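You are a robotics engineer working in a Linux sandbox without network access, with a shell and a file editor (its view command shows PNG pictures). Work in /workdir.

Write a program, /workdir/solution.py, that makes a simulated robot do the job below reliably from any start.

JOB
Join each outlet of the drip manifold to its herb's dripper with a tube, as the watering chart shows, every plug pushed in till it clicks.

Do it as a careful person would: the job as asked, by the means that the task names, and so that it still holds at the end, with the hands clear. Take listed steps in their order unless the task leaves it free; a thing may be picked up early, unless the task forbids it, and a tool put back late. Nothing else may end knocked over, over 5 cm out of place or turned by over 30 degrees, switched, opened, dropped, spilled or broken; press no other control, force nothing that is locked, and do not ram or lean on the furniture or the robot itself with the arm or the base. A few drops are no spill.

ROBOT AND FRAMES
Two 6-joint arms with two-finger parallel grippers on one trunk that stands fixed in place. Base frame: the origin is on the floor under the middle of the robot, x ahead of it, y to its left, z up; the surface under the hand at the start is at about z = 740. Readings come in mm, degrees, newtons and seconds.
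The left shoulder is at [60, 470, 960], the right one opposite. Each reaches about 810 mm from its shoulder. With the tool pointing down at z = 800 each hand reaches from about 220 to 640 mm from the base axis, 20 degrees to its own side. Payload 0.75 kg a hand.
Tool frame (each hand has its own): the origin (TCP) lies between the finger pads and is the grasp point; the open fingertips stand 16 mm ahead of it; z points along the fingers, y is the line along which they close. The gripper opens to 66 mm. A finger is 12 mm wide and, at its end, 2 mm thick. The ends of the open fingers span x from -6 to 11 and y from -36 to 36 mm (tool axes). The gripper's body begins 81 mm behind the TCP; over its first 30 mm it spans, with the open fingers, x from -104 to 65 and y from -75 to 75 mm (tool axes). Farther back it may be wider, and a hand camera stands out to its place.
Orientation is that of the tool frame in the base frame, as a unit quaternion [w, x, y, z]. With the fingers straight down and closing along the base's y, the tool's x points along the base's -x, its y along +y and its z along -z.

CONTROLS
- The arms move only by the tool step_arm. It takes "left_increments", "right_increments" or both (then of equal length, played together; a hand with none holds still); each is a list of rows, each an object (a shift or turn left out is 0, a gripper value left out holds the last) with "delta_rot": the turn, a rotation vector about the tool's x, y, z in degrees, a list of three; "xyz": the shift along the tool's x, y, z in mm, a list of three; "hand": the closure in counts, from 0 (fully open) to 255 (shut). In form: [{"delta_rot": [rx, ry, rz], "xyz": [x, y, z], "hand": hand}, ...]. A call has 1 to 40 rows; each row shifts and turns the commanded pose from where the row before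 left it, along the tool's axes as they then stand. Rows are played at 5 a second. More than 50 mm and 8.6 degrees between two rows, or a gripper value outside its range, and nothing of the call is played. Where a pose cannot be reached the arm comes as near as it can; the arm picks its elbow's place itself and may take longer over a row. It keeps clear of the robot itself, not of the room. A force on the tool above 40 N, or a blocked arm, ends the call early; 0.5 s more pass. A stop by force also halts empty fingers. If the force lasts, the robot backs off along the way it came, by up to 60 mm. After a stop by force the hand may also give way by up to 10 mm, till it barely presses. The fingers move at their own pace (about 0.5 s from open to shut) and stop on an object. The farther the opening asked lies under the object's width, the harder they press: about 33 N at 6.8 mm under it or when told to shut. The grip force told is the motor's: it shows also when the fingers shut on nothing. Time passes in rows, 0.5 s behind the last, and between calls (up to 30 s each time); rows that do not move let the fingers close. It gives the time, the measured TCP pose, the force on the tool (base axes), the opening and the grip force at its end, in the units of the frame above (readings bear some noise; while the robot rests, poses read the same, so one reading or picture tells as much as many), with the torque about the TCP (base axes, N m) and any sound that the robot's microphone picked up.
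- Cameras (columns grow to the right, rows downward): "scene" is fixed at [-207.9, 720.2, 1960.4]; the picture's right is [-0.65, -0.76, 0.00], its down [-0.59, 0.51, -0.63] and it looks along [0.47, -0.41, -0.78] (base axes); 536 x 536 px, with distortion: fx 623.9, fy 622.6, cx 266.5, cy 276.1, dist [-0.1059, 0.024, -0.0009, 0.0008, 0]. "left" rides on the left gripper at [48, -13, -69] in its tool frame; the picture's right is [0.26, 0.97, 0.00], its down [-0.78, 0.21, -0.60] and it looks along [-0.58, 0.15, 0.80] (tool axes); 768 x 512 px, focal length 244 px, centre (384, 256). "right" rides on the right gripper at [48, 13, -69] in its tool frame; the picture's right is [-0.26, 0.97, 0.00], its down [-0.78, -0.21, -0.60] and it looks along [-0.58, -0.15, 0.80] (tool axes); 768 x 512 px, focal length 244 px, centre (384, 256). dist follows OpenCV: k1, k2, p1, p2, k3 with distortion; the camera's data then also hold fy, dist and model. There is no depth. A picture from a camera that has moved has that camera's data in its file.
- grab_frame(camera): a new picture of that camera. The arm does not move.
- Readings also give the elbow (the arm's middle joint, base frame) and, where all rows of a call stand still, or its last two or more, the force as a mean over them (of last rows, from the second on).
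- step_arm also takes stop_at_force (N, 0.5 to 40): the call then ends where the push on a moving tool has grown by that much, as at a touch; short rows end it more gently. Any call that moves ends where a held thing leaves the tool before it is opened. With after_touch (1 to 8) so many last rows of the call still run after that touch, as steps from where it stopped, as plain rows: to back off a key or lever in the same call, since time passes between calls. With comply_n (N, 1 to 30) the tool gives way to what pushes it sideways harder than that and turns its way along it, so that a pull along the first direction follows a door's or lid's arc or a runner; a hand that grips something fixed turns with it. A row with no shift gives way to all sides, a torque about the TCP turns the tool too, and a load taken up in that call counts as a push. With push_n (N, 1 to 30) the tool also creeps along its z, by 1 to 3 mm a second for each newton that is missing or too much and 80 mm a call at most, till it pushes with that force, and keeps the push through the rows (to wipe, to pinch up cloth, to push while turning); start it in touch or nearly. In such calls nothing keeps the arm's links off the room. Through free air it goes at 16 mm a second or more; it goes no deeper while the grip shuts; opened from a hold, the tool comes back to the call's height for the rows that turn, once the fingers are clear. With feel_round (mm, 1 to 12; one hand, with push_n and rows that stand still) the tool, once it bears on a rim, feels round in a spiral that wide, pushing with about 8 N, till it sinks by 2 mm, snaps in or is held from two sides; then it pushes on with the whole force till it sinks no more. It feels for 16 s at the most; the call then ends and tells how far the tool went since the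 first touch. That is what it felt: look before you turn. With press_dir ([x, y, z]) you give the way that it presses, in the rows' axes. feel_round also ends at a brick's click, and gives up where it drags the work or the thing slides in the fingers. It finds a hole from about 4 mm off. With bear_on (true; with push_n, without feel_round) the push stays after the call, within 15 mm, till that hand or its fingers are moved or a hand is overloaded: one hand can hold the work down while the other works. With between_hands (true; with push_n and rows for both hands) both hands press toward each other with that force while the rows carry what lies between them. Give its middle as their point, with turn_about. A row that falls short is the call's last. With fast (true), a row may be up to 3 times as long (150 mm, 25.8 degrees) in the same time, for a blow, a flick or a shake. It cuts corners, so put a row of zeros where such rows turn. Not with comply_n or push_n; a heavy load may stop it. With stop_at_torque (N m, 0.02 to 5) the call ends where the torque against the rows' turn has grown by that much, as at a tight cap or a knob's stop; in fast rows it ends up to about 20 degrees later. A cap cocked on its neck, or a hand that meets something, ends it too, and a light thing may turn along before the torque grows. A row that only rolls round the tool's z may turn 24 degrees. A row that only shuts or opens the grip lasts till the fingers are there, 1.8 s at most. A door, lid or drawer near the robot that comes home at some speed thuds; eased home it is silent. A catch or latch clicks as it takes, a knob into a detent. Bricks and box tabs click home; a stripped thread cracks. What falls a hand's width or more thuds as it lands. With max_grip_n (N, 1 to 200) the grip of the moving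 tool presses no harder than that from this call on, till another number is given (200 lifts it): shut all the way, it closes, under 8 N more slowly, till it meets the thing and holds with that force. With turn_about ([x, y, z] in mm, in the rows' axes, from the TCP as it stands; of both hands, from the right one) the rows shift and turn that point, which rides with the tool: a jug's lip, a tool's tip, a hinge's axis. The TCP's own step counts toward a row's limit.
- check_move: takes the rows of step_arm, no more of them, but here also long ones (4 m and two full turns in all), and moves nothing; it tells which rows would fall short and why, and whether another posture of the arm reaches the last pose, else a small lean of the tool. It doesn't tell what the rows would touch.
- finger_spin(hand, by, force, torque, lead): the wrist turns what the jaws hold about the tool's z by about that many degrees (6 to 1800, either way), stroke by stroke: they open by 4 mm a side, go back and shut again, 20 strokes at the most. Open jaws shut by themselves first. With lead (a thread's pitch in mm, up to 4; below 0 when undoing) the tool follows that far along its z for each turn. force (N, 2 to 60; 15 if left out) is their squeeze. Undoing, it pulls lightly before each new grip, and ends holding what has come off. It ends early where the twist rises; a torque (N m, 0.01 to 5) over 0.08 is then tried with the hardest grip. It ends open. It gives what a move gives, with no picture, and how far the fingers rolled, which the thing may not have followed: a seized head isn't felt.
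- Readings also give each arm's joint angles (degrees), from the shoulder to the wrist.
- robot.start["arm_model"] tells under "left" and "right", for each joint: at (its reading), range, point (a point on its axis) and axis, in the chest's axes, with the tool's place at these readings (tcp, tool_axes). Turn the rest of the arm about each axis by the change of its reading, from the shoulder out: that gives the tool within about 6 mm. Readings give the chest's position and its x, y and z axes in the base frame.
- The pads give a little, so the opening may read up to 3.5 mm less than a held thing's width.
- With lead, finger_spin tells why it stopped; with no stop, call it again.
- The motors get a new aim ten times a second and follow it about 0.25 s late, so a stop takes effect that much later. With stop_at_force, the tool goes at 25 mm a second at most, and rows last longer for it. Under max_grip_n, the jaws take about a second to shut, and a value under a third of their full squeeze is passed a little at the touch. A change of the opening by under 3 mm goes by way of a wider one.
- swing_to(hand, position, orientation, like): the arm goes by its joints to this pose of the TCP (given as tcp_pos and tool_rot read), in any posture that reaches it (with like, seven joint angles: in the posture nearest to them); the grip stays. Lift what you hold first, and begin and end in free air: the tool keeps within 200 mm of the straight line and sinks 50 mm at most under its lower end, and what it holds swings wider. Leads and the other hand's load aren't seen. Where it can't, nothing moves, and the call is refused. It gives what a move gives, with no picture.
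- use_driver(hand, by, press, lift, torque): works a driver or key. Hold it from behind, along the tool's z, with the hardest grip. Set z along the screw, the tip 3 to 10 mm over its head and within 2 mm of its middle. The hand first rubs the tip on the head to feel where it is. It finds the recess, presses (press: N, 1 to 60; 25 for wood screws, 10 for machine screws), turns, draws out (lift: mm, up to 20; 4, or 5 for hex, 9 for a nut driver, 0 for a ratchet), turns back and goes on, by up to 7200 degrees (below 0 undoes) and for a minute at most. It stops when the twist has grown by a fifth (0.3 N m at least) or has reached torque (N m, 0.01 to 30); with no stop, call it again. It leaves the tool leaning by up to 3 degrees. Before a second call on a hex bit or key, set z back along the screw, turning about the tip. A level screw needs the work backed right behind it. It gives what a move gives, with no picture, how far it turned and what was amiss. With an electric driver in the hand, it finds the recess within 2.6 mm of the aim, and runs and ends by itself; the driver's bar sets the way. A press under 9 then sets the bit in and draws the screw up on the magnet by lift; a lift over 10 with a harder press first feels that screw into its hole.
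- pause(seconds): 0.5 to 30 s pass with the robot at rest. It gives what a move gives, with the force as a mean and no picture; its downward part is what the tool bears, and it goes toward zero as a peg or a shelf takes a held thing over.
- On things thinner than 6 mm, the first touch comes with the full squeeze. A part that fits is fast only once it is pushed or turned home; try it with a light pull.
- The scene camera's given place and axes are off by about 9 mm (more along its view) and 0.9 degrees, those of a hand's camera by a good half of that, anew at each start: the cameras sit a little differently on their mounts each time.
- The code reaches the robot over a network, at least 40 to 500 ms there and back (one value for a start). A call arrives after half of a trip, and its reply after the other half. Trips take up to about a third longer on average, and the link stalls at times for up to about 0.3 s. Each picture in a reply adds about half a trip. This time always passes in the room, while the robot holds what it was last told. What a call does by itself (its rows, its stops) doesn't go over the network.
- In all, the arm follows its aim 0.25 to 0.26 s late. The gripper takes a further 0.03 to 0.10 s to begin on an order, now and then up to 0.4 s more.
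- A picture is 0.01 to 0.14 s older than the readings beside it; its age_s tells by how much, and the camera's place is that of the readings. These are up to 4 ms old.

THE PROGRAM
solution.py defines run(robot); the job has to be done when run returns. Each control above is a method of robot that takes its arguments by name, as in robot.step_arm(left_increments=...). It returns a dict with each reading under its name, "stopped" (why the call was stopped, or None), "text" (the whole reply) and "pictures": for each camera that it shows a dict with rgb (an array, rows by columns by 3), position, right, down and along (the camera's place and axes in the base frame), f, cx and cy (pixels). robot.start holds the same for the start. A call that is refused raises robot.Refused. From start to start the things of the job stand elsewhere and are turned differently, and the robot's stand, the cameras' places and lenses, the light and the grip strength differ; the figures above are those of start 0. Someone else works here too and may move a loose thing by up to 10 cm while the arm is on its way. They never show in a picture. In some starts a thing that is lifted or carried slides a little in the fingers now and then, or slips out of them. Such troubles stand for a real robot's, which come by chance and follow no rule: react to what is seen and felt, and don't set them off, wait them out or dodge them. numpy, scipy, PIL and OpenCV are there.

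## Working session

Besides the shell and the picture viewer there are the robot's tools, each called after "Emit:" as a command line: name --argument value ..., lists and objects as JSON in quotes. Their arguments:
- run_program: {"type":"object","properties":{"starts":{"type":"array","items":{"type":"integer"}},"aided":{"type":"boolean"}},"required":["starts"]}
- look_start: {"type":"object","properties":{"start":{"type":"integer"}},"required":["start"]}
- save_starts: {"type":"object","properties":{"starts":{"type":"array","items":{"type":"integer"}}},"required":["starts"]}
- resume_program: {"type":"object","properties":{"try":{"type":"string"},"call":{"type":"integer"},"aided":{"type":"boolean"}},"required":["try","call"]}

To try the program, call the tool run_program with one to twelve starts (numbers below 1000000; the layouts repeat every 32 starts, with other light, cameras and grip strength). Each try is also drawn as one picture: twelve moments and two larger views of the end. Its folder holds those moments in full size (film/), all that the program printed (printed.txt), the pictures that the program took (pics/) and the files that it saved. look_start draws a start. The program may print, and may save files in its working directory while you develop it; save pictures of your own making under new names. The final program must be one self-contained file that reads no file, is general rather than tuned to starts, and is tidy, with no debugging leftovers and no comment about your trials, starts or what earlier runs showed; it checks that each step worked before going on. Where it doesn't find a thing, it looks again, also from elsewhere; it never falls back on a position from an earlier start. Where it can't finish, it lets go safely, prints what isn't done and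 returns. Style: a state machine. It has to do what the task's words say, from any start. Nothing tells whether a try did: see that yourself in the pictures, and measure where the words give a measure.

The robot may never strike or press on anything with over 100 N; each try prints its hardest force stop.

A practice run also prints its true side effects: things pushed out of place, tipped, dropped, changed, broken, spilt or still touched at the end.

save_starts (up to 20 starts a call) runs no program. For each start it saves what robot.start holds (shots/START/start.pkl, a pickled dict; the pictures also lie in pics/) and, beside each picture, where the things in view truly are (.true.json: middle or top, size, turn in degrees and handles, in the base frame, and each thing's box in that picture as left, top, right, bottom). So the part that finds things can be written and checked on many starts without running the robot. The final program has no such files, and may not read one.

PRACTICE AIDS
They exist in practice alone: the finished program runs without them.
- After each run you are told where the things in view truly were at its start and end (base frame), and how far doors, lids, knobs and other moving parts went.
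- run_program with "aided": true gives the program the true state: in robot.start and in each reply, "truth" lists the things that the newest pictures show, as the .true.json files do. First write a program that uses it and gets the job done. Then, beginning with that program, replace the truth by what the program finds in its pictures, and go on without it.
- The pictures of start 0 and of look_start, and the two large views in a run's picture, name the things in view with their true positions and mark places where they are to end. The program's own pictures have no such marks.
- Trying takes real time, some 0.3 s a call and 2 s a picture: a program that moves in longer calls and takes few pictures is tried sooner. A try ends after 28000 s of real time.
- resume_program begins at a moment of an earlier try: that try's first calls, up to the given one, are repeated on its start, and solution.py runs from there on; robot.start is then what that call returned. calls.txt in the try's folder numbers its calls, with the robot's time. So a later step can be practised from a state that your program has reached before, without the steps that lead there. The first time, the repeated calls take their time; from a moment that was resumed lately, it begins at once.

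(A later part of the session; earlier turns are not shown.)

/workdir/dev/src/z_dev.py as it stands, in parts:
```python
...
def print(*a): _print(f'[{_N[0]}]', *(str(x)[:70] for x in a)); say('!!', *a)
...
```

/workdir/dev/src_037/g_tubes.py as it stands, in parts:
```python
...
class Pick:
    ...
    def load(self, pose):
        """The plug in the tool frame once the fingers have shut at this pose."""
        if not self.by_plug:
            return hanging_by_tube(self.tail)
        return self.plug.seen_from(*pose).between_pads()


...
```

Emit:
run_program --starts '[29,30,31,35,43,46,55,33,34,37,38,39]' --aided true

```text
start 29: the program ran to its end; ended at 821 s after 486 calls; force stops 0; side effects: none; picture: runs/038_start29/film.png
truly, at the start (base frame, mm): drip tube middle [657.0, 329.0, 743.0]; tube plug middle [569.0, 387.0, 747.0], turned -122.0 degrees; tube plug middle [549.0, 355.0, 747.0], turned -122.0 degrees; drip tube middle [459.0, 485.0, 743.0]; tube plug middle [349.0, 468.0, 747.0], turned -54.0 degrees; tube plug middle [371.0, 437.0, 747.0], turned -54.0 degrees; drip tube middle [634.0, 539.0, 743.0]; tube plug middle [527.0, 559.0, 747.0], turned -90.0 degrees; tube plug middle [527.0, 521.0, 747.0], turned -90.0 degrees; drip tube middle [515.0, -210.0, 743.0]; tube plug middle [411.0, -176.0, 747.0], turned -98.0 degrees; tube plug middle [406.0, -214.0, 747.0], turned -98.0 degrees; drip tube middle [414.0, -291.0, 743.0]; tube plug middle [305.0, -289.0, 747.0], turned -81.0 degrees; tube plug middle [310.0, -326.0, 747.0], turned -82.0 degrees; drip tube middle [580.0, -355.0, 743.0]
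truly, at the end (base frame, mm): drip tube middle [509.0, -15.0, 902.0]; tube plug middle [441.0, 16.0, 800.0], turned -88.0 degrees; tube plug middle [533.0, -113.0, 830.0], turned -41.0 degrees; drip tube middle [477.0, 64.0, 857.0]; tube plug middle [537.0, 31.0, 830.0], turned 132.0 degrees; tube plug middle [438.0, -18.0, 800.0], turned 94.0 degrees; drip tube middle [511.0, 43.0, 910.0]; tube plug middle [447.0, 83.0, 800.0], turned -103.0 degrees; tube plug middle [535.0, -41.0, 830.0], turned -17.0 degrees; drip tube middle [491.0, 153.0, 909.0]; tube plug middle [539.0, 103.0, 830.0], turned -145.0 degrees; tube plug middle [453.0, 151.0, 800.0], turned -85.0 degrees; drip tube middle [491.0, 177.0, 914.0]; tube plug middle [544.0, 247.0, 830.0], turned -145.0 degrees; tube plug middle [450.0, 117.0, 800.0], turned -86.0 degrees; drip tube middle [485.0, 108.0, 912.0]
taken [0, 1, 2, 3, 4, 5] [0, 1, 2, 3, 4, 5] calls 486 pics 134 t 821 real 1787

start 30: the program ran to its end; ended at 1066 s after 678 calls; force stops 0; side effects: none; picture: runs/038_start30/film.png
truly, at the start (base frame, mm): drip tube middle [453.0, 420.0, 743.0]; tube plug middle [353.0, 375.0, 747.0], turned -56.0 degrees; tube plug middle [380.0, 340.0, 747.0], turned -55.0 degrees; drip tube middle [363.0, 441.0, 745.0]; tube plug middle [459.0, 494.0, 748.0], turned -70.0 degrees; tube plug middle [466.0, 469.0, 748.0], turned -63.0 degrees; drip tube middle [517.0, 497.0, 745.0]; tube plug middle [437.0, 567.0, 749.0], turned 42.0 degrees; tube plug middle [425.0, 550.0, 747.0], turned 67.0 degrees; drip tube middle [588.0, -193.0, 749.0]; tube plug middle [487.0, -198.0, 747.0], turned -56.0 degrees; tube plug middle [508.0, -230.0, 747.0], turned -56.0 degrees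; drip tube middle [447.0, -218.0, 743.0]; tube plug middle [379.0, -130.0, 747.0], turned -125.0 degrees; tube plug middle [358.0, -161.0, 747.0], turned -125.0 degrees; drip tube middle [482.0, -382.0, 743.0]
truly, at the end (base frame, mm): drip tube middle [444.0, 6.0, 881.0]; tube plug middle [517.0, -9.0, 830.0], turned 122.0 degrees; tube plug middle [416.0, 95.0, 800.0], turned -92.0 degrees; drip tube middle [500.0, -4.0, 841.0]; tube plug middle [421.0, -7.0, 800.0], turned 78.0 degrees; tube plug middle [519.0, 63.0, 830.0], turned -154.0 degrees; drip tube middle [491.0, 8.0, 902.0]; tube plug middle [419.0, 27.0, 800.0], turned -129.0 degrees; tube plug middle [515.0, -81.0, 830.0], turned -30.0 degrees; drip tube middle [476.0, 184.0, 903.0]; tube plug middle [525.0, 278.0, 830.0], turned -143.0 degrees; tube plug middle [414.0, 129.0, 800.0], turned -21.0 degrees; drip tube middle [463.0, 133.0, 911.0]; tube plug middle [418.0, 61.0, 800.0], turned 113.0 degrees; tube plug middle [523.0, 207.0, 830.0], turned 33.0 degrees; drip tube middle [455.0, 178.0, 908.0]
[27] SURVEY: the words of the chart do not clearly match the labels
[59] SURVEY: the words of the chart do not clearly match the labels
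[127] TAKE: the plug does not come between the fingers
[230] INSERT: the plug has not clicked
[288] TAKE: the hanging plug is not seen
[310] TAKE: the hanging plug is not seen
[336] TAKE: the hanging plug is not seen
[352] TAKE: the hanging plug is not seen
taken [0, 1, 2, 3, 4, 5] [0, 1, 2, 3, 4, 5] calls 678 pics 200 t 1066 real 2340

start 31: the program ran to its end; ended at 938 s after 569 calls; force stops 0; side effects: none; picture: runs/038_start31/film.png
truly, at the start (base frame, mm): drip tube middle [476.0, 365.0, 745.0]; tube plug middle [377.0, 316.0, 747.0], turned -55.0 degrees; tube plug middle [398.0, 292.0, 747.0], turned -58.0 degrees; drip tube middle [468.0, 418.0, 745.0]; tube plug middle [366.0, 453.0, 747.0], turned -98.0 degrees; tube plug middle [359.0, 414.0, 747.0], turned -98.0 degrees; drip tube middle [557.0, 499.0, 743.0]; tube plug middle [448.0, 498.0, 747.0], turned -79.0 degrees; tube plug middle [455.0, 460.0, 747.0], turned -79.0 degrees; drip tube middle [585.0, -145.0, 743.0]; tube plug middle [485.0, -101.0, 747.0], turned -104.0 degrees; tube plug middle [476.0, -138.0, 747.0], turned -103.0 degrees; drip tube middle [662.0, -230.0, 748.0]; tube plug middle [571.0, -178.0, 747.0], turned 54.0 degrees; tube plug middle [555.0, -227.0, 747.0], turned 92.0 degrees; drip tube middle [645.0, -278.0, 744.0]
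truly, at the end (base frame, mm): drip tube middle [515.0, 227.0, 905.0]; tube plug middle [494.0, 159.0, 800.0], turned -170.0 degrees; tube plug middle [580.0, 305.0, 830.0], turned 13.0 degrees; drip tube middle [538.0, 72.0, 914.0]; tube plug middle [596.0, 19.0, 830.0], turned 138.0 degrees; tube plug middle [490.0, 125.0, 800.0], turned -103.0 degrees; drip tube middle [553.0, 23.0, 911.0]; tube plug middle [484.0, 57.0, 800.0], turned -91.0 degrees; tube plug middle [600.0, -53.0, 830.0], turned -16.0 degrees; drip tube middle [532.0, 204.0, 910.0]; tube plug middle [588.0, 163.0, 830.0], turned -142.0 degrees; tube plug middle [496.0, 192.0, 800.0], turned -107.0 degrees; drip tube middle [539.0, 142.0, 909.0]; tube plug middle [487.0, 91.0, 800.0], turned 89.0 degrees; tube plug middle [584.0, 234.0, 830.0], turned 34.0 degrees; drip tube middle [523.0, 61.0, 915.0]
[27] SURVEY: the right camera has seen too few sockets
[257] INSERT: the plug has not clicked
taken [0, 1, 2, 3, 4, 5] [0, 1, 2, 3, 4, 5] calls 569 pics 154 t 938 real 2055

start 35: the program ran to its end; ended at 710 s after 501 calls; force stops 0; side effects: none; picture: runs/038_start35/film.png
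truly, at the start (base frame, mm): drip tube middle [516.0, 357.0, 743.0]; tube plug middle [411.0, 386.0, 747.0], turned -95.0 degrees; tube plug middle [408.0, 348.0, 747.0], turned -96.0 degrees; drip tube middle [406.0, 406.0, 743.0]; tube plug middle [319.0, 443.0, 747.0], turned -128.0 degrees; tube plug middle [296.0, 414.0, 747.0], turned -128.0 degrees; drip tube middle [630.0, 475.0, 743.0]; tube plug middle [533.0, 525.0, 747.0], turned -107.0 degrees; tube plug middle [522.0, 488.0, 747.0], turned -107.0 degrees; drip tube middle [632.0, -180.0, 743.0]; tube plug middle [522.0, -201.0, 747.0], turned -52.0 degrees; tube plug middle [546.0, -231.0, 747.0], turned -52.0 degrees; drip tube middle [516.0, -192.0, 749.0]; tube plug middle [419.0, -147.0, 747.0], turned -107.0 degrees; tube plug middle [408.0, -183.0, 747.0], turned -107.0 degrees; drip tube middle [550.0, -315.0, 743.0]
truly, at the end (base frame, mm): drip tube middle [490.0, 64.0, 910.0]; tube plug middle [418.0, 102.0, 800.0], turned -94.0 degrees; tube plug middle [539.0, -15.0, 830.0], turned -21.0 degrees; drip tube middle [452.0, 78.0, 859.0]; tube plug middle [411.0, 1.0, 800.0], turned -91.0 degrees; tube plug middle [538.0, 56.0, 830.0], turned 10.0 degrees; drip tube middle [490.0, -3.0, 908.0]; tube plug middle [413.0, 34.0, 800.0], turned -92.0 degrees; tube plug middle [540.0, -87.0, 830.0], turned -22.0 degrees; drip tube middle [479.0, 194.0, 908.0]; tube plug middle [535.0, 272.0, 830.0], turned -148.0 degrees; tube plug middle [419.0, 136.0, 800.0], turned 8.0 degrees; drip tube middle [473.0, 184.0, 900.0]; tube plug middle [537.0, 129.0, 830.0], turned -135.0 degrees; tube plug middle [422.0, 170.0, 800.0], turned -102.0 degrees; drip tube middle [469.0, 130.0, 911.0]
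[420] INSERT: the plug has not clicked
[435] INSERT: the plug has not clicked
[477] INSERT: the plug has not clicked
taken [0, 1, 2, 3, 4, 5] [0, 1, 2, 3, 4, 5] calls 501 pics 131 t 710 real 1662

start 43: the program ran to its end; ended at 1108 s after 689 calls; force stops 0; side effects: none; picture: runs/038_start43/film.png
truly, at the start (base frame, mm): drip tube middle [488.0, 293.0, 743.0]; tube plug middle [422.0, 286.0, 747.0], turned -127.0 degrees; tube plug middle [399.0, 256.0, 747.0], turned -127.0 degrees; drip tube middle [441.0, 411.0, 743.0]; tube plug middle [332.0, 403.0, 747.0], turned -75.0 degrees; tube plug middle [342.0, 366.0, 747.0], turned -75.0 degrees; drip tube middle [594.0, 543.0, 743.0]; tube plug middle [488.0, 521.0, 747.0], turned -68.0 degrees; tube plug middle [502.0, 486.0, 747.0], turned -68.0 degrees; drip tube middle [401.0, -116.0, 743.0]; tube plug middle [300.0, -76.0, 747.0], turned -102.0 degrees; tube plug middle [292.0, -113.0, 747.0], turned -102.0 degrees; drip tube middle [504.0, -252.0, 743.0]; tube plug middle [396.0, -238.0, 747.0], turned -87.0 degrees; tube plug middle [398.0, -276.0, 747.0], turned -87.0 degrees; drip tube middle [423.0, -393.0, 743.0]
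truly, at the end (base frame, mm): drip tube middle [256.0, 113.0, 747.0]; tube plug middle [213.0, 106.0, 751.0], turned -135.0 degrees; tube plug middle [363.0, 199.0, 747.0], turned -10.0 degrees; drip tube middle [470.0, -7.0, 878.0]; tube plug middle [493.0, 33.0, 830.0], turned 93.0 degrees; tube plug middle [391.0, 2.0, 800.0], turned -101.0 degrees; drip tube middle [439.0, 31.0, 887.0]; tube plug middle [500.0, -39.0, 831.0], turned 138.0 degrees; tube plug middle [405.0, 103.0, 800.0], turned -95.0 degrees; drip tube middle [484.0, -1.0, 882.0]; tube plug middle [395.0, 36.0, 800.0], turned -141.0 degrees; tube plug middle [507.0, -111.0, 830.0], turned 9.0 degrees; drip tube middle [429.0, 118.0, 915.0]; tube plug middle [400.0, 69.0, 800.0], turned 94.0 degrees; tube plug middle [478.0, 175.0, 830.0], turned 42.0 degrees; drip tube middle [435.0, 153.0, 912.0]
[82] INSERT: the plug has not clicked
[85] INSERT: the plug does not get to its dripper as it sits in the right h
[481] TAKE: the right hand does not get at the hanging plug
[543] TAKE: the hanging plug is not seen
[569] INSERT: the plug does not get to its outlet as it sits in the left han
[582] TAKE: the fingers have not shut on the tube
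[596] TAKE: the fingers have not shut on the tube
[600] heard pop
[610] TAKE: the fingers have not shut on the tube
[625] UNPLUG: the hanging plug is not seen
[635] UNPLUG: the hanging plug is not seen
[645] UNPLUG: the hanging plug is not seen
[655] UNPLUG: the hanging plug is not seen
[669] UNPLUG: the hanging plug is not seen
[679] UNPLUG: the hanging plug is not seen
[689] UNPLUG: the hanging plug is not seen
dev stop
[689] Not done: outlet 2 is not joined to its dripper.
taken [0, 2, 3, 4, 5] [0, 1, 2, 3, 4, 5] calls 689 pics 172 t 1108 real 2405

start 46: the program ran to its end; ended at 746 s after 496 calls; force stops 0; side effects: none; picture: runs/038_start46/film.png
truly, at the start (base frame, mm): drip tube middle [574.0, 339.0, 743.0]; tube plug middle [465.0, 339.0, 747.0], turned -80.0 degrees; tube plug middle [472.0, 302.0, 747.0], turned -80.0 degrees; drip tube middle [495.0, 449.0, 743.0]; tube plug middle [391.0, 417.0, 747.0], turned -62.0 degrees; tube plug middle [408.0, 383.0, 747.0], turned -62.0 degrees; drip tube middle [698.0, 576.0, 743.0]; tube plug middle [601.0, 527.0, 747.0], turned -54.0 degrees; tube plug middle [623.0, 497.0, 747.0], turned -54.0 degrees; drip tube middle [490.0, -145.0, 743.0]; tube plug middle [391.0, -94.0, 747.0], turned -94.0 degrees; tube plug middle [389.0, -132.0, 747.0], turned -94.0 degrees; drip tube middle [526.0, -286.0, 743.0]; tube plug middle [423.0, -250.0, 747.0], turned -99.0 degrees; tube plug middle [417.0, -288.0, 747.0], turned -99.0 degrees; drip tube middle [575.0, -388.0, 743.0]
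truly, at the end (base frame, mm): drip tube middle [536.0, 51.0, 912.0]; tube plug middle [475.0, 86.0, 800.0], turned -82.0 degrees; tube plug middle [568.0, -30.0, 830.0], turned -17.0 degrees; drip tube middle [507.0, 51.0, 898.0]; tube plug middle [468.0, -15.0, 800.0], turned -88.0 degrees; tube plug middle [566.0, 41.0, 830.0], turned -20.0 degrees; drip tube middle [541.0, -14.0, 904.0]; tube plug middle [470.0, 18.0, 800.0], turned -114.0 degrees; tube plug middle [570.0, -102.0, 830.0], turned -32.0 degrees; drip tube middle [500.0, 146.0, 910.0]; tube plug middle [564.0, 114.0, 830.0], turned -148.0 degrees; tube plug middle [480.0, 154.0, 800.0], turned -101.0 degrees; drip tube middle [506.0, 114.0, 913.0]; tube plug middle [561.0, 185.0, 830.0], turned -140.0 degrees; tube plug middle [472.0, 52.0, 800.0], turned -90.0 degrees; drip tube middle [511.0, 181.0, 914.0]
[225] INSERT: the plug has not clicked
taken [0, 1, 2, 3, 4, 5] [0, 1, 2, 3, 4, 5] calls 496 pics 134 t 746 real 1605

start 55: the program ran to its end; ended at 747 s after 472 calls; force stops 0; side effects: none; picture: runs/038_start55/film.png
truly, at the start (base frame, mm): drip tube middle [558.0, 354.0, 743.0]; tube plug middle [456.0, 317.0, 747.0], turned -62.0 degrees; tube plug middle [473.0, 286.0, 747.0], turned -60.0 degrees; drip tube middle [613.0, 473.0, 745.0]; tube plug middle [519.0, 429.0, 749.0], turned 108.0 degrees; tube plug middle [527.0, 410.0, 747.0], turned 131.0 degrees; drip tube middle [508.0, 486.0, 743.0]; tube plug middle [414.0, 438.0, 747.0], turned -61.0 degrees; tube plug middle [432.0, 404.0, 747.0], turned -61.0 degrees; drip tube middle [472.0, -133.0, 743.0]; tube plug middle [363.0, -122.0, 747.0], turned -86.0 degrees; tube plug middle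 [366.0, -160.0, 747.0], turned -86.0 degrees; drip tube middle [643.0, -303.0, 743.0]; tube plug middle [548.0, -249.0, 747.0], turned -109.0 degrees; tube plug middle [535.0, -285.0, 747.0], turned -109.0 degrees; drip tube middle [611.0, -417.0, 743.0]
truly, at the end (base frame, mm): drip tube middle [526.0, 58.0, 910.0]; tube plug middle [452.0, 95.0, 800.0], turned -76.0 degrees; tube plug middle [582.0, -21.0, 830.0], turned -14.0 degrees; drip tube middle [538.0, -6.0, 905.0]; tube plug middle [589.0, -93.0, 830.0], turned 148.0 degrees; tube plug middle [463.0, 28.0, 800.0], turned 65.0 degrees; drip tube middle [499.0, 53.0, 901.0]; tube plug middle [469.0, -5.0, 800.0], turned -84.0 degrees; tube plug middle [575.0, 50.0, 830.0], turned -7.0 degrees; drip tube middle [490.0, 173.0, 905.0]; tube plug middle [438.0, 162.0, 800.0], turned 103.0 degrees; tube plug middle [568.0, 122.0, 830.0], turned 38.0 degrees; drip tube middle [494.0, 123.0, 911.0]; tube plug middle [561.0, 193.0, 830.0], turned -142.0 degrees; tube plug middle [457.0, 61.0, 800.0], turned -79.0 degrees; drip tube middle [484.0, 196.0, 911.0]
taken [0, 1, 2, 3, 4, 5] [0, 1, 2, 3, 4, 5] calls 472 pics 126 t 747 real 1594

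start 33: the program ran to its end; ended at 811 s after 492 calls; force stops 0; side effects: none; picture: runs/038_start33/film.png
truly, at the start (base frame, mm): drip tube middle [489.0, 327.0, 743.0]; tube plug middle [384.0, 302.0, 747.0], turned -71.0 degrees; tube plug middle [397.0, 266.0, 747.0], turned -71.0 degrees; drip tube middle [486.0, 434.0, 743.0]; tube plug middle [380.0, 418.0, 747.0], turned -74.0 degrees; tube plug middle [383.0, 402.0, 747.0], turned -80.0 degrees; drip tube middle [515.0, 513.0, 745.0]; tube plug middle [420.0, 553.0, 749.0], turned 58.0 degrees; tube plug middle [411.0, 538.0, 747.0], turned 82.0 degrees; drip tube middle [595.0, -209.0, 757.0]; tube plug middle [511.0, -197.0, 747.0], turned -114.0 degrees; tube plug middle [496.0, -232.0, 747.0], turned -114.0 degrees; drip tube middle [419.0, -228.0, 743.0]; tube plug middle [345.0, -148.0, 747.0], turned -127.0 degrees; tube plug middle [323.0, -178.0, 747.0], turned -127.0 degrees; drip tube middle [603.0, -337.0, 743.0]
truly, at the end (base frame, mm): drip tube middle [462.0, 65.0, 902.0]; tube plug middle [414.0, 7.0, 800.0], turned -76.0 degrees; tube plug middle [535.0, 58.0, 830.0], turned -21.0 degrees; drip tube middle [509.0, 75.0, 902.0]; tube plug middle [432.0, 107.0, 800.0], turned -116.0 degrees; tube plug middle [533.0, -14.0, 830.0], turned -41.0 degrees; drip tube middle [492.0, 4.0, 905.0]; tube plug middle [419.0, 40.0, 800.0], turned -143.0 degrees; tube plug middle [530.0, -86.0, 830.0], turned -31.0 degrees; drip tube middle [464.0, 136.0, 896.0]; tube plug middle [539.0, 201.0, 830.0], turned -153.0 degrees; tube plug middle [426.0, 73.0, 800.0], turned 29.0 degrees; drip tube middle [483.0, 187.0, 904.0]; tube plug middle [445.0, 173.0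, 800.0], turned 83.0 degrees; tube plug middle [537.0, 130.0, 830.0], turned 33.0 degrees; drip tube middle [486.0, 202.0, 913.0]
taken [0, 1, 2, 3, 4, 5] [0, 1, 2, 3, 4, 5] calls 492 pics 133 t 811 real 1785

start 34: the program ran to its end; ended at 667 s after 444 calls; force stops 0; side effects: none; picture: runs/038_start34/film.png
truly, at the start (base frame, mm): drip tube middle [536.0, 374.0, 743.0]; tube plug middle [425.0, 378.0, 747.0], turned -59.0 degrees; tube plug middle [445.0, 345.0, 747.0], turned -59.0 degrees; drip tube middle [652.0, 400.0, 743.0]; tube plug middle [550.0, 439.0, 747.0], turned -101.0 degrees; tube plug middle [543.0, 402.0, 747.0], turned -101.0 degrees; drip tube middle [447.0, 425.0, 743.0]; tube plug middle [353.0, 464.0, 747.0], turned -118.0 degrees; tube plug middle [335.0, 431.0, 747.0], turned -118.0 degrees; drip tube middle [473.0, -128.0, 770.0]; tube plug middle [389.0, -70.0, 747.0], turned -104.0 degrees; tube plug middle [378.0, -107.0, 747.0], turned -105.0 degrees; drip tube middle [579.0, -223.0, 743.0]; tube plug middle [477.0, -262.0, 747.0], turned -59.0 degrees; tube plug middle [497.0, -295.0, 747.0], turned -59.0 degrees; drip tube middle [410.0, -360.0, 743.0]
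truly, at the end (base frame, mm): drip tube middle [479.0, 46.0, 913.0]; tube plug middle [422.0, 112.0, 800.0], turned -90.0 degrees; tube plug middle [525.0, -26.0, 830.0], turned -68.0 degrees; drip tube middle [458.0, -36.0, 908.0]; tube plug middle [523.0, -99.0, 830.0], turned 123.0 degrees; tube plug middle [421.0, 44.0, 800.0], turned -97.0 degrees; drip tube middle [485.0, 34.0, 913.0]; tube plug middle [526.0, 45.0, 830.0], turned 162.0 degrees; tube plug middle [420.0, 10.0, 800.0], turned -95.0 degrees; drip tube middle [454.0, 170.0, 850.0]; tube plug middle [529.0, 188.0, 830.0], turned -160.0 degrees; tube plug middle [422.0, 79.0, 800.0], turned -125.0 degrees; drip tube middle [459.0, 205.0, 912.0]; tube plug middle [530.0, 261.0, 830.0], turned -147.0 degrees; tube plug middle [423.0, 147.0, 800.0], turned -67.0 degrees; drip tube middle [479.0, 176.0, 908.0]
taken [0, 1, 2, 3, 4, 5] [0, 1, 2, 3, 4, 5] calls 444 pics 121 t 667 real 1466

start 37: the program ran to its end; ended at 670 s after 453 calls; force stops 0; side effects: none; picture: runs/038_start37/film.png
truly, at the start (base frame, mm): drip tube middle [425.0, 462.0, 743.0]; tube plug middle [318.0, 450.0, 747.0], turned -73.0 degrees; tube plug middle [324.0, 416.0, 747.0], turned -73.0 degrees; drip tube middle [520.0, 505.0, 745.0]; tube plug middle [406.0, 496.0, 747.0], turned -75.0 degrees; tube plug middle [435.0, 435.0, 748.0], turned -63.0 degrees; drip tube middle [403.0, 539.0, 743.0]; tube plug middle [294.0, 547.0, 747.0], turned -84.0 degrees; tube plug middle [298.0, 510.0, 747.0], turned -84.0 degrees; drip tube middle [468.0, -73.0, 748.0]; tube plug middle [402.0, -23.0, 747.0], turned -61.0 degrees; tube plug middle [420.0, -56.0, 747.0], turned -61.0 degrees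; drip tube middle [520.0, -169.0, 743.0]; tube plug middle [411.0, -164.0, 747.0], turned -82.0 degrees; tube plug middle [416.0, -202.0, 747.0], turned -82.0 degrees; drip tube middle [459.0, -272.0, 743.0]
truly, at the end (base frame, mm): drip tube middle [468.0, 85.0, 918.0]; tube plug middle [438.0, 67.0, 800.0], turned -82.0 degrees; tube plug middle [514.0, 85.0, 830.0], turned -21.0 degrees; drip tube middle [463.0, 87.0, 908.0]; tube plug middle [512.0, 14.0, 831.0], turned 128.0 degrees; tube plug middle [436.0, 168.0, 800.0], turned -90.0 degrees; drip tube middle [457.0, 14.0, 907.0]; tube plug middle [437.0, 100.0, 800.0], turned -94.0 degrees; drip tube middle [448.0, 283.0, 896.0]; tube plug middle [435.0, 202.0, 800.0], turned 130.0 degrees; tube plug middle [520.0, 301.0, 830.0], turned 39.0 degrees; drip tube middle [470.0, 182.0, 917.0]; tube plug middle [518.0, 229.0, 830.0], turned -147.0 degrees; tube plug middle [436.0, 134.0, 800.0], turned -66.0 degrees; drip tube middle [476.0, 222.0, 908.0]; tube plug middle [516.0, 157.0, 830.0], turned -150.0 degrees
taken [0, 1, 2, 3, 4, 5] [0, 1, 2, 3, 4, 5] calls 453 pics 123 t 670 real 1520

start 38: the program ran to its end; ended at 956 s after 516 calls; force stops 13, the hardest at 100 N; side effects: dl tube3 is still touched; dl tube4 is still touched; dl tube5 is still touched; picture: runs/038_start38/film.png
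truly, at the start (base frame, mm): drip tube middle [539.0, 329.0, 745.0]; tube plug middle [432.0, 331.0, 747.0], turned -83.0 degrees; tube plug middle [433.0, 308.0, 747.0], turned -86.0 degrees; drip tube middle [538.0, 362.0, 748.0]; tube plug middle [458.0, 432.0, 747.0], turned 42.0 degrees; tube plug middle [447.0, 416.0, 748.0], turned 66.0 degrees; drip tube middle [439.0, 459.0, 743.0]; tube plug middle [365.0, 427.0, 747.0], turned -99.0 degrees; tube plug middle [359.0, 389.0, 747.0], turned -98.0 degrees; drip tube middle [547.0, -164.0, 743.0]; tube plug middle [435.0, -166.0, 747.0], turned -57.0 degrees; tube plug middle [456.0, -198.0, 747.0], turned -57.0 degrees; drip tube middle [401.0, -253.0, 743.0]; tube plug middle [294.0, -280.0, 747.0], turned -62.0 degrees; tube plug middle [311.0, -313.0, 747.0], turned -62.0 degrees; drip tube middle [513.0, -385.0, 743.0]
truly, at the end (base frame, mm): drip tube middle [448.0, 119.0, 872.0]; tube plug middle [339.0, 163.0, 801.0], turned -91.0 degrees; tube plug middle [472.0, 6.0, 830.0], turned -37.0 degrees; drip tube middle [453.0, 45.0, 896.0]; tube plug middle [481.0, -65.0, 831.0], turned 156.0 degrees; tube plug middle [378.0, 106.0, 800.0], turned 99.0 degrees; drip tube middle [464.0, 130.0, 863.0]; tube plug middle [462.0, 77.0, 830.0], turned -147.0 degrees; tube plug middle [398.0, 79.0, 800.0], turned -66.0 degrees; drip tube middle [336.0, -1.0, 1138.0]; tube plug middle [337.0, -17.0, 989.0], turned -115.0 degrees; tube plug middle [293.0, -111.0, 1154.0], turned -162.0 degrees; drip tube middle [336.0, 402.0, 1117.0]; tube plug middle [333.0, 400.0, 983.0], turned -51.0 degrees; tube plug middle [285.0, 345.0, 1081.0], turned -151.0 degrees; drip tube middle [352.0, 367.0, 1129.0]
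[437] TAKE: the hanging plug is not seen
[454] heard pop, thud
[454] TAKE: a move was stopped: stopped in row 11 (left hand): the force on 
[457] heard pop, pop, pop
[457] RECOVER: a move was stopped: stopped in row 31 (left hand): the force 
[460] RECOVER: a move was stopped: stopped in row 12 (left hand): the force 
[486] TAKE: a move was stopped: stopped in row 4 (left hand): the force on t
[492] TAKE: a move was stopped: stopped in row 3 (left hand): the force on t
[498] TAKE: a move was stopped: stopped in row 3 (left hand): the force on t
[501] RECOVER: a move was stopped: stopped in row 6 (left hand): the force o
[504] RECOVER: a move was stopped: stopped in row 3 (left hand): the force o
[507] RECOVER: a move was stopped: stopped in row 3 (left hand): the force o
[510] RECOVER: a move was stopped: stopped in row 3 (left hand): the force o
[513] RECOVER: a move was stopped: stopped in row 3 (left hand): the force o
[516] RECOVER: a move was stopped: stopped in row 3 (left hand): the force o
dev stop
[516] Not done: outlet 2 is not joined to its dripper.
taken [0, 2, 3, 4, 5] [1, 2, 3, 4, 5] calls 516 pics 128 t 955 real 2099

start 39: the program ran to its end; ended at 653 s after 459 calls; force stops 0; side effects: none; picture: runs/038_start39/film.png
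truly, at the start (base frame, mm): drip tube middle [548.0, 322.0, 743.0]; tube plug middle [456.0, 375.0, 747.0], turned -116.0 degrees; tube plug middle [439.0, 341.0, 747.0], turned -117.0 degrees; drip tube middle [579.0, 430.0, 743.0]; tube plug middle [475.0, 462.0, 747.0], turned -97.0 degrees; tube plug middle [470.0, 425.0, 747.0], turned -97.0 degrees; drip tube middle [416.0, 487.0, 743.0]; tube plug middle [318.0, 512.0, 747.0], turned -110.0 degrees; tube plug middle [305.0, 477.0, 747.0], turned -110.0 degrees; drip tube middle [438.0, -219.0, 743.0]; tube plug middle [335.0, -182.0, 747.0], turned -99.0 degrees; tube plug middle [329.0, -220.0, 747.0], turned -99.0 degrees; drip tube middle [476.0, -327.0, 743.0]; tube plug middle [369.0, -306.0, 747.0], turned -91.0 degrees; tube plug middle [368.0, -344.0, 747.0], turned -91.0 degrees; drip tube middle [608.0, -370.0, 743.0]
truly, at the end (base frame, mm): drip tube middle [468.0, -21.0, 907.0]; tube plug middle [403.0, 21.0, 800.0], turned -73.0 degrees; tube plug middle [503.0, -114.0, 830.0], turned -18.0 degrees; drip tube middle [447.0, -9.0, 917.0]; tube plug middle [505.0, 29.0, 830.0], turned 134.0 degrees; tube plug middle [406.0, -12.0, 800.0], turned -89.0 degrees; drip tube middle [464.0, 50.0, 906.0]; tube plug middle [396.0, 89.0, 800.0], turned -91.0 degrees; drip tube middle [442.0, 154.0, 909.0]; tube plug middle [506.0, 101.0, 830.0], turned -146.0 degrees; tube plug middle [389.0, 156.0, 800.0], turned -97.0 degrees; drip tube middle [442.0, 112.0, 912.0]; tube plug middle [399.0, 55.0, 800.0], turned 112.0 degrees; tube plug middle [508.0, 173.0, 830.0], turned 31.0 degrees; drip tube middle [435.0, 183.0, 911.0]; tube plug middle [392.0, 123.0, 800.0], turned 117.0 degrees
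taken [0, 1, 2, 3, 4, 5] [0, 1, 2, 3, 4, 5] calls 459 pics 126 t 653 real 1425
```

```bash
cd /workdir/dev; awk '/== FETCH call (39|40|41)[0-9]/{p=1} p' ../runs/038_start38/out.txt | head -120 | cut -c1-250
```

```text
== FETCH call 405 outlet 1 real 1538
406 t=744 l20 [ 344  349 1030] F=[ 4 -1  2] w=27.0
407 t=745 r1 [ 341 -258 1028] F=[ 0 -1  1] w=65.9
408 t=747 r3 [ 385 -258  993] F=[-4 -2 -2] w=65.9
409 PIC 111 right
    plugs_on_table [ 436.9 -160.5  746.8] [-83 -56   0] q=0.92; [ 457.7 -192.5  746.8] [-84 -55   0] q=0.89; [432.5  -7.9 746.9] [61 79 -1] q=0.28; [432.5 -19.6 747.2] [ 56 -83  -3] q=0.53
    best_pick [ 457.7 -192.5  746.8] [-84 -55   0] q=0.89 -> [ 499.  -168.4  742.8] tail 48.0 open 24.0 cost 2.5 z [ 57.  16. -81.]
410 t=749 r1 [ 386 -257  993] F=[-3 -3 -1] w=65.9
411 t=751 r3 [ 494 -255  999] F=[-5 -2 -2] w=65.9
412 PIC 112 right
    plugs_on_table [ 456.7 -192.8  747. ] [-82 -57   0] q=0.78; [ 436.1 -160.9  746.8] [-83 -56   1] q=0.45
    best_pick [ 456.7 -192.8  747. ] [-82 -57   0] q=0.78 -> [ 497.9 -168.7  743. ] tail 48.0 open 24.0 cost 2.9 z [ 57.  16. -81.]
413 t=754 r8 [ 446 -185  831] F=[0 0 2] w=65.9
414 PIC 113 right
    plugs_on_table [ 436.4 -160.   746.3] [-84 -54   4] q=0.55; [ 457.1 -192.   746.9] [-86 -51   7] q=0.86
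    best_pick [ 457.1 -192.   746.9] [-86 -51   7] q=0.86 -> [ 502.3 -166.7  739.3] tail 52.0 open 24.0 cost 2.7 z [ 57.  16. -81.]
415 t=756 r2 [ 476 -174  781] F=[-2 -2  2] w=65.9
416 PIC 114 right
    plugs_on_table [ 456.2 -191.8  747.7] [-88 -47  11] q=0.81
    best_pick [ 456.2 -191.8  747.7] [-88 -47  11] q=0.81 -> [ 505.7 -166.3  737.7] tail 56.0 open 24.0 cost 4.4 z [ 60.   5. -80.]
417 t=758 r1 [ 478 -173  781] F=[-3 -2  1] w=23.8
418 t=760 r2 [ 487 -166  771] F=[-2 -2  3] w=23.8
    settle [ 0.4  0.6 -1. ]
419 t=762 r5 [ 495 -165  762] F=[-12  -7  11] w=23.2
420 t=763 r1 [ 495 -165  762] F=[-5 -3  4] w=23.4
421 t=764 r1 [ 494 -164  762] F=[ 0  2 -2] w=10.4
422 t=766 r3 [ 499 -164  761] F=[-10  -5   8] w=10.1
423 t=767 r1 [ 498 -164  761] F=[-4 -1  2] w=10.1
424 t=768 r1 [ 498 -164  760] F=[-1 -1 -1] w=3.4
425 t=773 r17 [ 331 -175 1170] F=[ 0  1 -2] w=3.4
== PRESENT call 425 outlet 1 real 1583
426 t=775 r7 [ 318  -67 1192] F=[-3 -6 -5] w=3.4
MEET (60, -20, 80, 35) 0
== TAKE call 426 outlet 1 real 1586
427 t=776 l1 [ 342  349 1029] F=[-2 -1 -1] w=65.9
428 t=780 l13 [ 317   98 1006] F=[-2  2  1] w=65.9
429 PIC 115 left (376, -8, 880, 38) (282, -108, 1184, 93)
    plugs_in_air [ 333.2 -105.8  944. ] [ 30  19 -94] q=0.56 exp [343.   -7.8 975. ] [   0    0 -100] q=1.00
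430 PIC 116 left (377, -10, 881, 38) (282, -108, 1184, 94)
    plugs_in_air [332.  -87.  945.8] [ 28  68 -68] q=0.53; [ 334.2 -111.2  941.9] [ 30  30 -91] q=0.44 exp [ 333.2 -105.8  944. ] [ 30  19 -94] q=0.56
431 t=783
432 PIC 117 left (377, -13, 881, 38) (282, -107, 1184, 94)
    plugs_in_air [ 333.3 -102.5  944.2] [ 30  32 -90] q=0.50; [331.7 -82.3 947.6] [ 26  69 -68] q=0.56 exp [ 333.2 -105.8  944. ] [ 30  19 -94] q=0.56
433 t=786 l7 [313 -49 949] F=[-2  4  1] w=65.9
434 PIC 118 left (377, -15, 881, 38) (281, -107, 1184, 94)
    plugs_in_air  exp [ 333.3 -102.5  944.2] [ 20  22 -95] q=1.00
435 t=789
436 PIC 119 left (377, -15, 882, 38) (281, -107, 1184, 94)
    plugs_in_air  exp [ 333.3 -102.5  944.2] [ 20  22 -95] q=1.00
437 t=791
!! TAKE: the hanging plug is not seen
== RECOVER call 437 outlet 1 real 1611
438 t=793
439 t=794 l1 [315 -51 950] F=[-2  2 -1] w=65.9
440 t=799 l17 [ 345  345 1031] F=[ 0  0 -3] w=65.9
== PRESENT call 440 outlet 1 real 1620
441 t=801 r6 [ 334 -226 1196] F=[2 2 2] w=3.4
442 t=803 r6 [ 314  -67 1184] F=[-2 -3 -3] w=3.4
MEET (75, 0, 96, 80) 1
== TAKE call 442 outlet 1 real 1625
443 t=804 l1 [ 346  346 1032] F=[ 0  0 -1] w=65.9
444 t=808 l15 [ 335  105 1006] F=[-3  2  0] w=65.9
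445 PIC 120 left (364, 6, 895, 37) (290, -109, 1165, 78)
    plugs_in_air [363.5 -10.5 968.1] [93 34 15] q=0.56 exp [327.1  -1.2 975. ] [   0    0 -100] q=1.00
446 t=810 l2 [ 380  100 1041] F=[-4  2 -1] w=65.9
447 PIC 121 left (364, 4, 896, 38) (290, -109, 1165, 79)
    plugs_in_air [368.2   5.5 892.6] [ 21 -61 -77] q=0.83; [365.6   5.1 895. ] [ 50 -30 -81] q=0.81 exp [327.1  -1.2 975. ] [   0    0 -100] q=1.00
448 PIC 122 left (365, 3, 897, 38) (290, -108, 1165, 79)
    plugs_in_air [368.    6.7 894.4] [ 22 -60 -77] q=0.86; [368.    7.  894.7] [ 21 -60 -77] q=0.86; [365.7   6.4 896.6] [ 48 -34 -81] q=0.86 exp [368.2   5.5 892.6] [ 21 -61 -77] q=0.83
449 t=813
450 PIC 123 left (365, 3, 897, 38) (290, -108, 1165, 79)
    plugs_in_air [368.3   8.2 896.8] [ 20 -61 -76] q=0.92; [368.6   6.3 895. ] [ 18 -63 -75] q=0.83; [368.4   6.8 895.6] [ 19 -62 -76] q=0.83 exp [368.2   5.5 892.6] [ 21 -61 -77] q=0.83
451 t=816 l7 [368  60 901] F=[2 0 2] w=65.9
452 PIC 124 left (365, 2, 898, 38) (290, -108, 1166, 79)
    plugs_in_air [366.3  -9.  898. ] [ 53 -33 -78] q=0.72; [367.2   5.3 898.4] [ 34 -77 -54] q=0.58; [366.1 -11.1 897.7] [ 53 -33 -78] q=0.67 exp [368.3   8.2 896.8] [ 14 -43 -89] q=1.00
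453 t=826 l40 [381  65 889] F=[19 -4  3] w=65.5 the left wrist leant on something, up to 6 N
454 t=829 l17 [389  78 870] F=[ 2 -2 -1] w=65.7 the left wrist leant on something, up to 9 N heard: pop, thud stops so far: 1, the hardest at 40 N stopped in row 11 (left hand): the force on the tool passed its limit at 40 N (the readings are from af
!! TAKE: a move was stopped: stopped in row 11 (left hand): the force on the tool passed its limit at 40 N (the readings are from after the stop); the commanded pose is now the measured one
== RECOVER call 454 outlet 1 real 1717
455 t=831 stops so far: 1, the hardest at 40 N
456 t=832 l1 [389  78 870] F=[ 2 -3 -2] w=65.7 stops so far: 1, the hardest at 40 N
457 t=839 l40 [354 269 994] F=[ 1 -3 -2] w=65.9 the left wrist leant on something, up to 61 N heard: pop, pop, pop stops so far: 2, the hardest at 62 N stopped in row 31 (left hand): the force on the tool passed its limit at 62 N (the readings are fr
!! RECOVER: a move was stopped: stopped in row 31 (left hand): the force on the tool passed its limit at 62 N (the readings are from after the stop); the commanded pose is now the measured one
== RECOVER call 457 outlet 1 real 1764
458 t=841 the left wrist leant on something, up to 6 N stops so far: 2, the hardest at 62 N
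459 t=842 l1 [354 269 993] F=[ 0 -2 -3] w=65.9 the left wrist leant on something, up to 5 N stops so far: 2, the hardest at 62 N
460 t=846 l19 [ 350  328 1036] F=[  1 -12 -19] w=65.9 the left wrist leant on something, up to 82 N stops so far: 3, the hardest at 84 N stopped in row 12 (left hand): the force on the tool passed its limit at 84 N (the readings are from after the st
!! RECOVER: a move was stopped: stopped in row 12 (left hand): the force on the tool passed its limit at 84 N (the readings are from after the stop); the commanded pose is now the measured one
== RECOVER call 460 outlet 1 real 1789
461 t=848 the left wrist leant on something, up to 35 N stops so far: 3, the hardest at 84 N
462 t=849 l1 [ 351  327 1036] F=[  2 -11 -17] w=65.9 the left wrist leant on something, up to 30 N stops so far: 3, the hardest at 84 N
== LET_GO call 462 outlet 1 real 1800
463 t=850 l1 [ 351  327 1036] F=[  2 -12 -16] w=65.9 the left wrist leant on something, up to 30 N stops so far: 3, the hardest at 84 N
464 t=858 r31 [ 342 -232  805] F=[ 0 -1  1] w=3.4 the left wrist leant on something, up to 30 N stops so far: 3, the hardest at 84 N
465 t=859 r1 [ 341 -232  804] F=[ 0 -1  1] w=30.6 the left wrist leant on something, up to 30 N stops so far: 3, the hardest at 84 N
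466 t=860 l1 [ 351  327 1036] F=[  2 -11 -18] w=65.9 the left wrist leant on something, up to 30 N stops so far: 3, the hardest at 84 N
467 t=861 r1 [ 340 -232  804] F=[ 0 -1  2] w=30.6 the left wrist leant on something, up to 29 N stops so far: 3, the hardest at 84 N
468 t=864 r8 [ 344 -256 1031] F=[2 2 2] w=30.6 the left wrist leant on something, up to 29 N stops so far: 3, the hardest at 84 N
== FETCH call 468 outlet 1 real 1846
469 t=865 r1 [ 343 -257 1032] F=[3 1 2] w=65.9 the left wrist leant on something, up to 29 N stops so far: 3, the hardest at 84 N
470 t=866 r3 [ 383 -258  996] F=[-3 -1 -2] w=65.9 the left wrist leant on something, up to 29 N stops so far: 3, the hardest at 84 N
471 PIC 125 right (356, 378, 957, 30) (307, 316, 1067, 24)
    plugs_on_table [ 330.2 -300.   746.9] [-91 -41   0] q=0.86; [ 440.3 -357.7  747. ] [-44 -90   0] q=0.53; [407.4  66.  747. ] [19 98 -1] q=0.30; [411.9  55.7 747. ] [ 78 -63   0] q=0.38
    best_pick [ 330.2 -300.   746.9] [-91 -41   0] q=0.86 -> [ 377.9 -271.6  742.9] tail 56.0 open 24.0 cost 0.6 z [   0.    0. -100.]
472 t=869 r6 [ 384 -272  846] F=[0 0 0] w=65.9 the left wrist leant on something, up to 29 N stops so far: 3, the hardest at 84 N
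473 PIC 126 right (357, 378, 957, 30) (307, 316, 1067, 24)
    plugs_on_table [ 329.9 -299.5  746.4] [-91 -41   0] q=0.89
    best_pick [ 329.9 -299.5  746.4] [-91 -41   0] q=0.89 -> [ 377.5 -270.7  742.5] tail 56.0 open 24.0 cost 0.5 z [   0.    0. -100.]
474 t=871 r2 [ 382 -272  784] F=[2 0 2] w=65.9 the left wrist leant on something, up to 29 N stops so far: 3, the hardest at 84 N
475 PIC 127 right (357, 378, 957, 30) (307, 316, 1067, 24)
    plugs_on_table [ 329.3 -299.7  746.8] [-91 -42   0] q=0.80
    best_pick [ 329.3 -299.7  746.8] [-91 -42   0] q=0.80 -> [ 376.9 -271.   742.8] tail 56.0 open 24.0 cost 0.9 z [   0.    0. -100.]
476 t=874 r1 [ 380 -273  782] F=[0 0 0] w=23.8 the left wrist leant on something, up to 29 N stops so far: 3, the hardest at 84 N
477 t=875 r1 [ 383 -270  771] F=[0 0 2] w=23.8 the left wrist leant on something, up to 29 N stops so far: 3, the hardest at 84 N
478 t=876 r1 [ 378 -274  768] F=[-1  0  1] w=23.8 the left wrist leant on something, up to 29 N stops so far: 3, the hardest at 84 N
479 t=877 r2 [ 380 -273  769] F=[ 0  0 -2] w=23.8 the left wrist leant on something, up to 29 N stops so far: 3, the hardest at 84 N
    settle [-0.8 -0.4 -0.1]
480 t=880 r7 [ 382 -272  756] F=[-6 -3 10] w=23.8 the left wrist leant on something, up to 29 N stops so far: 3, the hardest at 84 N
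481 t=881 r1 [ 382 -272  756] F=[-1 -1 -1] w=23.8 the left wrist leant on something, up to 29 N stops so far: 3, the hardest at 84 N
482 t=882 r1 [ 382 -272  756] F=[ 0 -1  0] w=3.0 the left wrist leant on something, up to 29 N stops so far: 3, the hardest at 84 N
```

View /workdir/runs/038_start38/film.png

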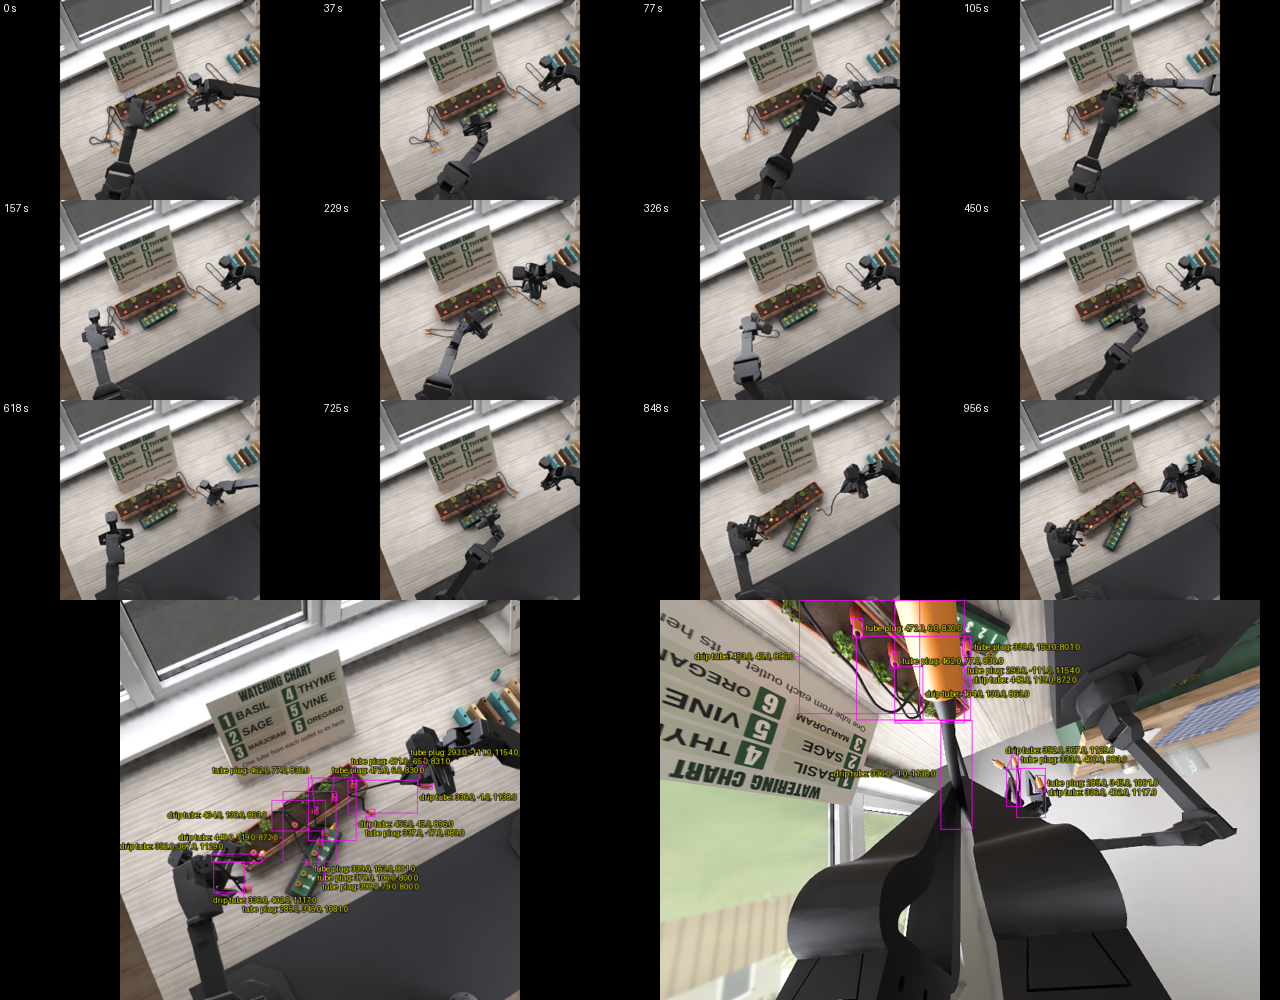

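```bash
cd /workdir/dev; cat m4.py; python m4.py 2 0.9 038_38:115 038_38:118 038_38:121 038_38:124; python - <<'E'
import pickle
L,S=pickle.load(open('/workdir/runs/038_start38/log.pkl','rb'))
for t in L[121]['truth']: print(t)
print(S[442][1]['rows'])
E
```

```text
import cv2,sys,numpy as np,glob
# m4.py ncols scale run:ordinal ...
n=int(sys.argv[1]); sc=float(sys.argv[2]); ims=[]
for a in sys.argv[3:]:
    if ':' in a: run,a=a.split(':')
    d=glob.glob(f'/workdir/runs/{run.replace("_","_start")}')[0]
    fs=[f for f in sorted(glob.glob(f'{d}/pics/*.png'),key=lambda f:int(f.split('/')[-1].split('_')[0])) if '/000_' not in f]
    im=cv2.imread(fs[int(a)])[::-1,::-1]
    im=cv2.resize(im,None,fx=sc,fy=sc,interpolation=cv2.INTER_AREA if sc<1 else cv2.INTER_CUBIC)
    cv2.putText(im,f'{run}:{a}',(5,20),0,0.6,(0,255,255),2); ims.append(im)
while len(ims)%n: ims.append(ims[0]*0)
cv2.imwrite('/workdir/dev/m.png',np.vstack([np.hstack(ims[i:i+n]) for i in range(0,len(ims),n)]))
{'name': 'drip tube', 'centre': [507.0, 68.0, 899.0], 'corners': [[434.0, 108.0, 819.0], [511.0, -27.0, 849.0], [551.0, 78.0, 947.0], [531.0, 116.0, 935.0]], 'top_z': 950.0}
{'name': 'tube plug', 'centre': [434.0, 108.0, 800.0], 'size': [14.0, 14.0, 42.0], 'yaw': -105.0, 'tilt': 0, 'foot_top_z': [778.0, 821.0]}
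{'name': 'tube plug', 'centre': [511.0, -27.0, 830.0], 'size': [14.0, 14.0, 42.0], 'yaw': -46.0, 'tilt': 1, 'foot_top_z': [808.0, 851.0]}
{'name': 'drip tube', 'centre': [505.0, -3.0, 897.0], 'corners': [[436.0, 40.0, 843.0], [510.0, -100.0, 868.0], [551.0, 5.0, 940.0], [539.0, 44.0, 934.0]], 'top_z': 942.0}
{'name': 'tube plug', 'centre': [510.0, -99.0, 831.0], 'size': [14.0, 14.0, 42.0], 'yaw': 147.0, 'tilt': 1, 'foot_top_z': [809.0, 852.0]}
{'name': 'tube plug', 'centre': [438.0, 40.0, 800.0], 'size': [14.0, 14.0, 42.0], 'yaw': 71.0, 'tilt': 0, 'foot_top_z': [778.0, 821.0]}
{'name': 'drip tube', 'centre': [513.0, 63.0, 843.0], 'corners': [[439.0, 5.0, 819.0], [440.0, 5.0, 825.0], [547.0, 68.0, 850.0], [543.0, 118.0, 825.0]], 'top_z': 883.0}
{'name': 'tube plug', 'centre': [512.0, 44.0, 830.0], 'size': [14.0, 14.0, 42.0], 'yaw': -156.0, 'tilt': 2, 'foot_top_z': [808.0, 852.0]}
{'name': 'tube plug', 'centre': [440.0, 6.0, 800.0], 'size': [14.0, 14.0, 42.0], 'yaw': -94.0, 'tilt': 1, 'foot_top_z': [779.0, 821.0]}
{'name': 'drip tube', 'centre': [309.0, -10.0, 1063.0], 'corners': [[266.0, 6.0, 1075.0], [300.0, -93.0, 1169.0], [354.0, 8.0, 912.0], [274.0, 14.0, 1058.0]], 'top_z': 1174.0}
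{'name': 'tube plug', 'centre': [364.0, 4.0, 896.0], 'size': [14.0, 14.0, 42.0], 'yaw': -38.0, 'tilt': 38, 'foot_top_z': [875.0, 918.0]}
{'name': 'tube plug', 'centre': [290.0, -109.0, 1165.0], 'size': [14.0, 14.0, 42.0], 'yaw': 139.0, 'tilt': 79, 'foot_top_z': [1151.0, 1179.0]}
{'name': 'drip tube', 'centre': [462.0, 131.0, 914.0], 'corners': [[428.0, 66.0, 866.0], [428.0, 66.0, 866.0], [514.0, 188.0, 849.0], [511.0, 189.0, 879.0]], 'top_z': 985.0}
{'name': 'tube plug', 'centre': [435.0, 74.0, 800.0], 'size': [14.0, 14.0, 42.0], 'yaw': 111.0, 'tilt': 3, 'foot_top_z': [778.0, 822.0]}
{'name': 'tube plug', 'centre': [514.0, 188.0, 830.0], 'size': [14.0, 14.0, 42.0], 'yaw': 36.0, 'tilt': 1, 'foot_top_z': [809.0, 851.0]}
{'name': 'drip tube', 'centre': [463.0, 175.0, 909.0], 'corners': [[421.0, 166.0, 865.0], [513.0, 117.0, 849.0], [513.0, 117.0, 849.0], [464.0, 219.0, 971.0]], 'top_z': 973.0}
[(array([432.81274671,  95.65289421]), np.float64(-86.21815348108632), {0, 2, 3, 4, 5}), (array([510.23415298,  86.611008  ]), np.float64(-90.21550643237964), {1, 2, 3, 4, 5})]
```

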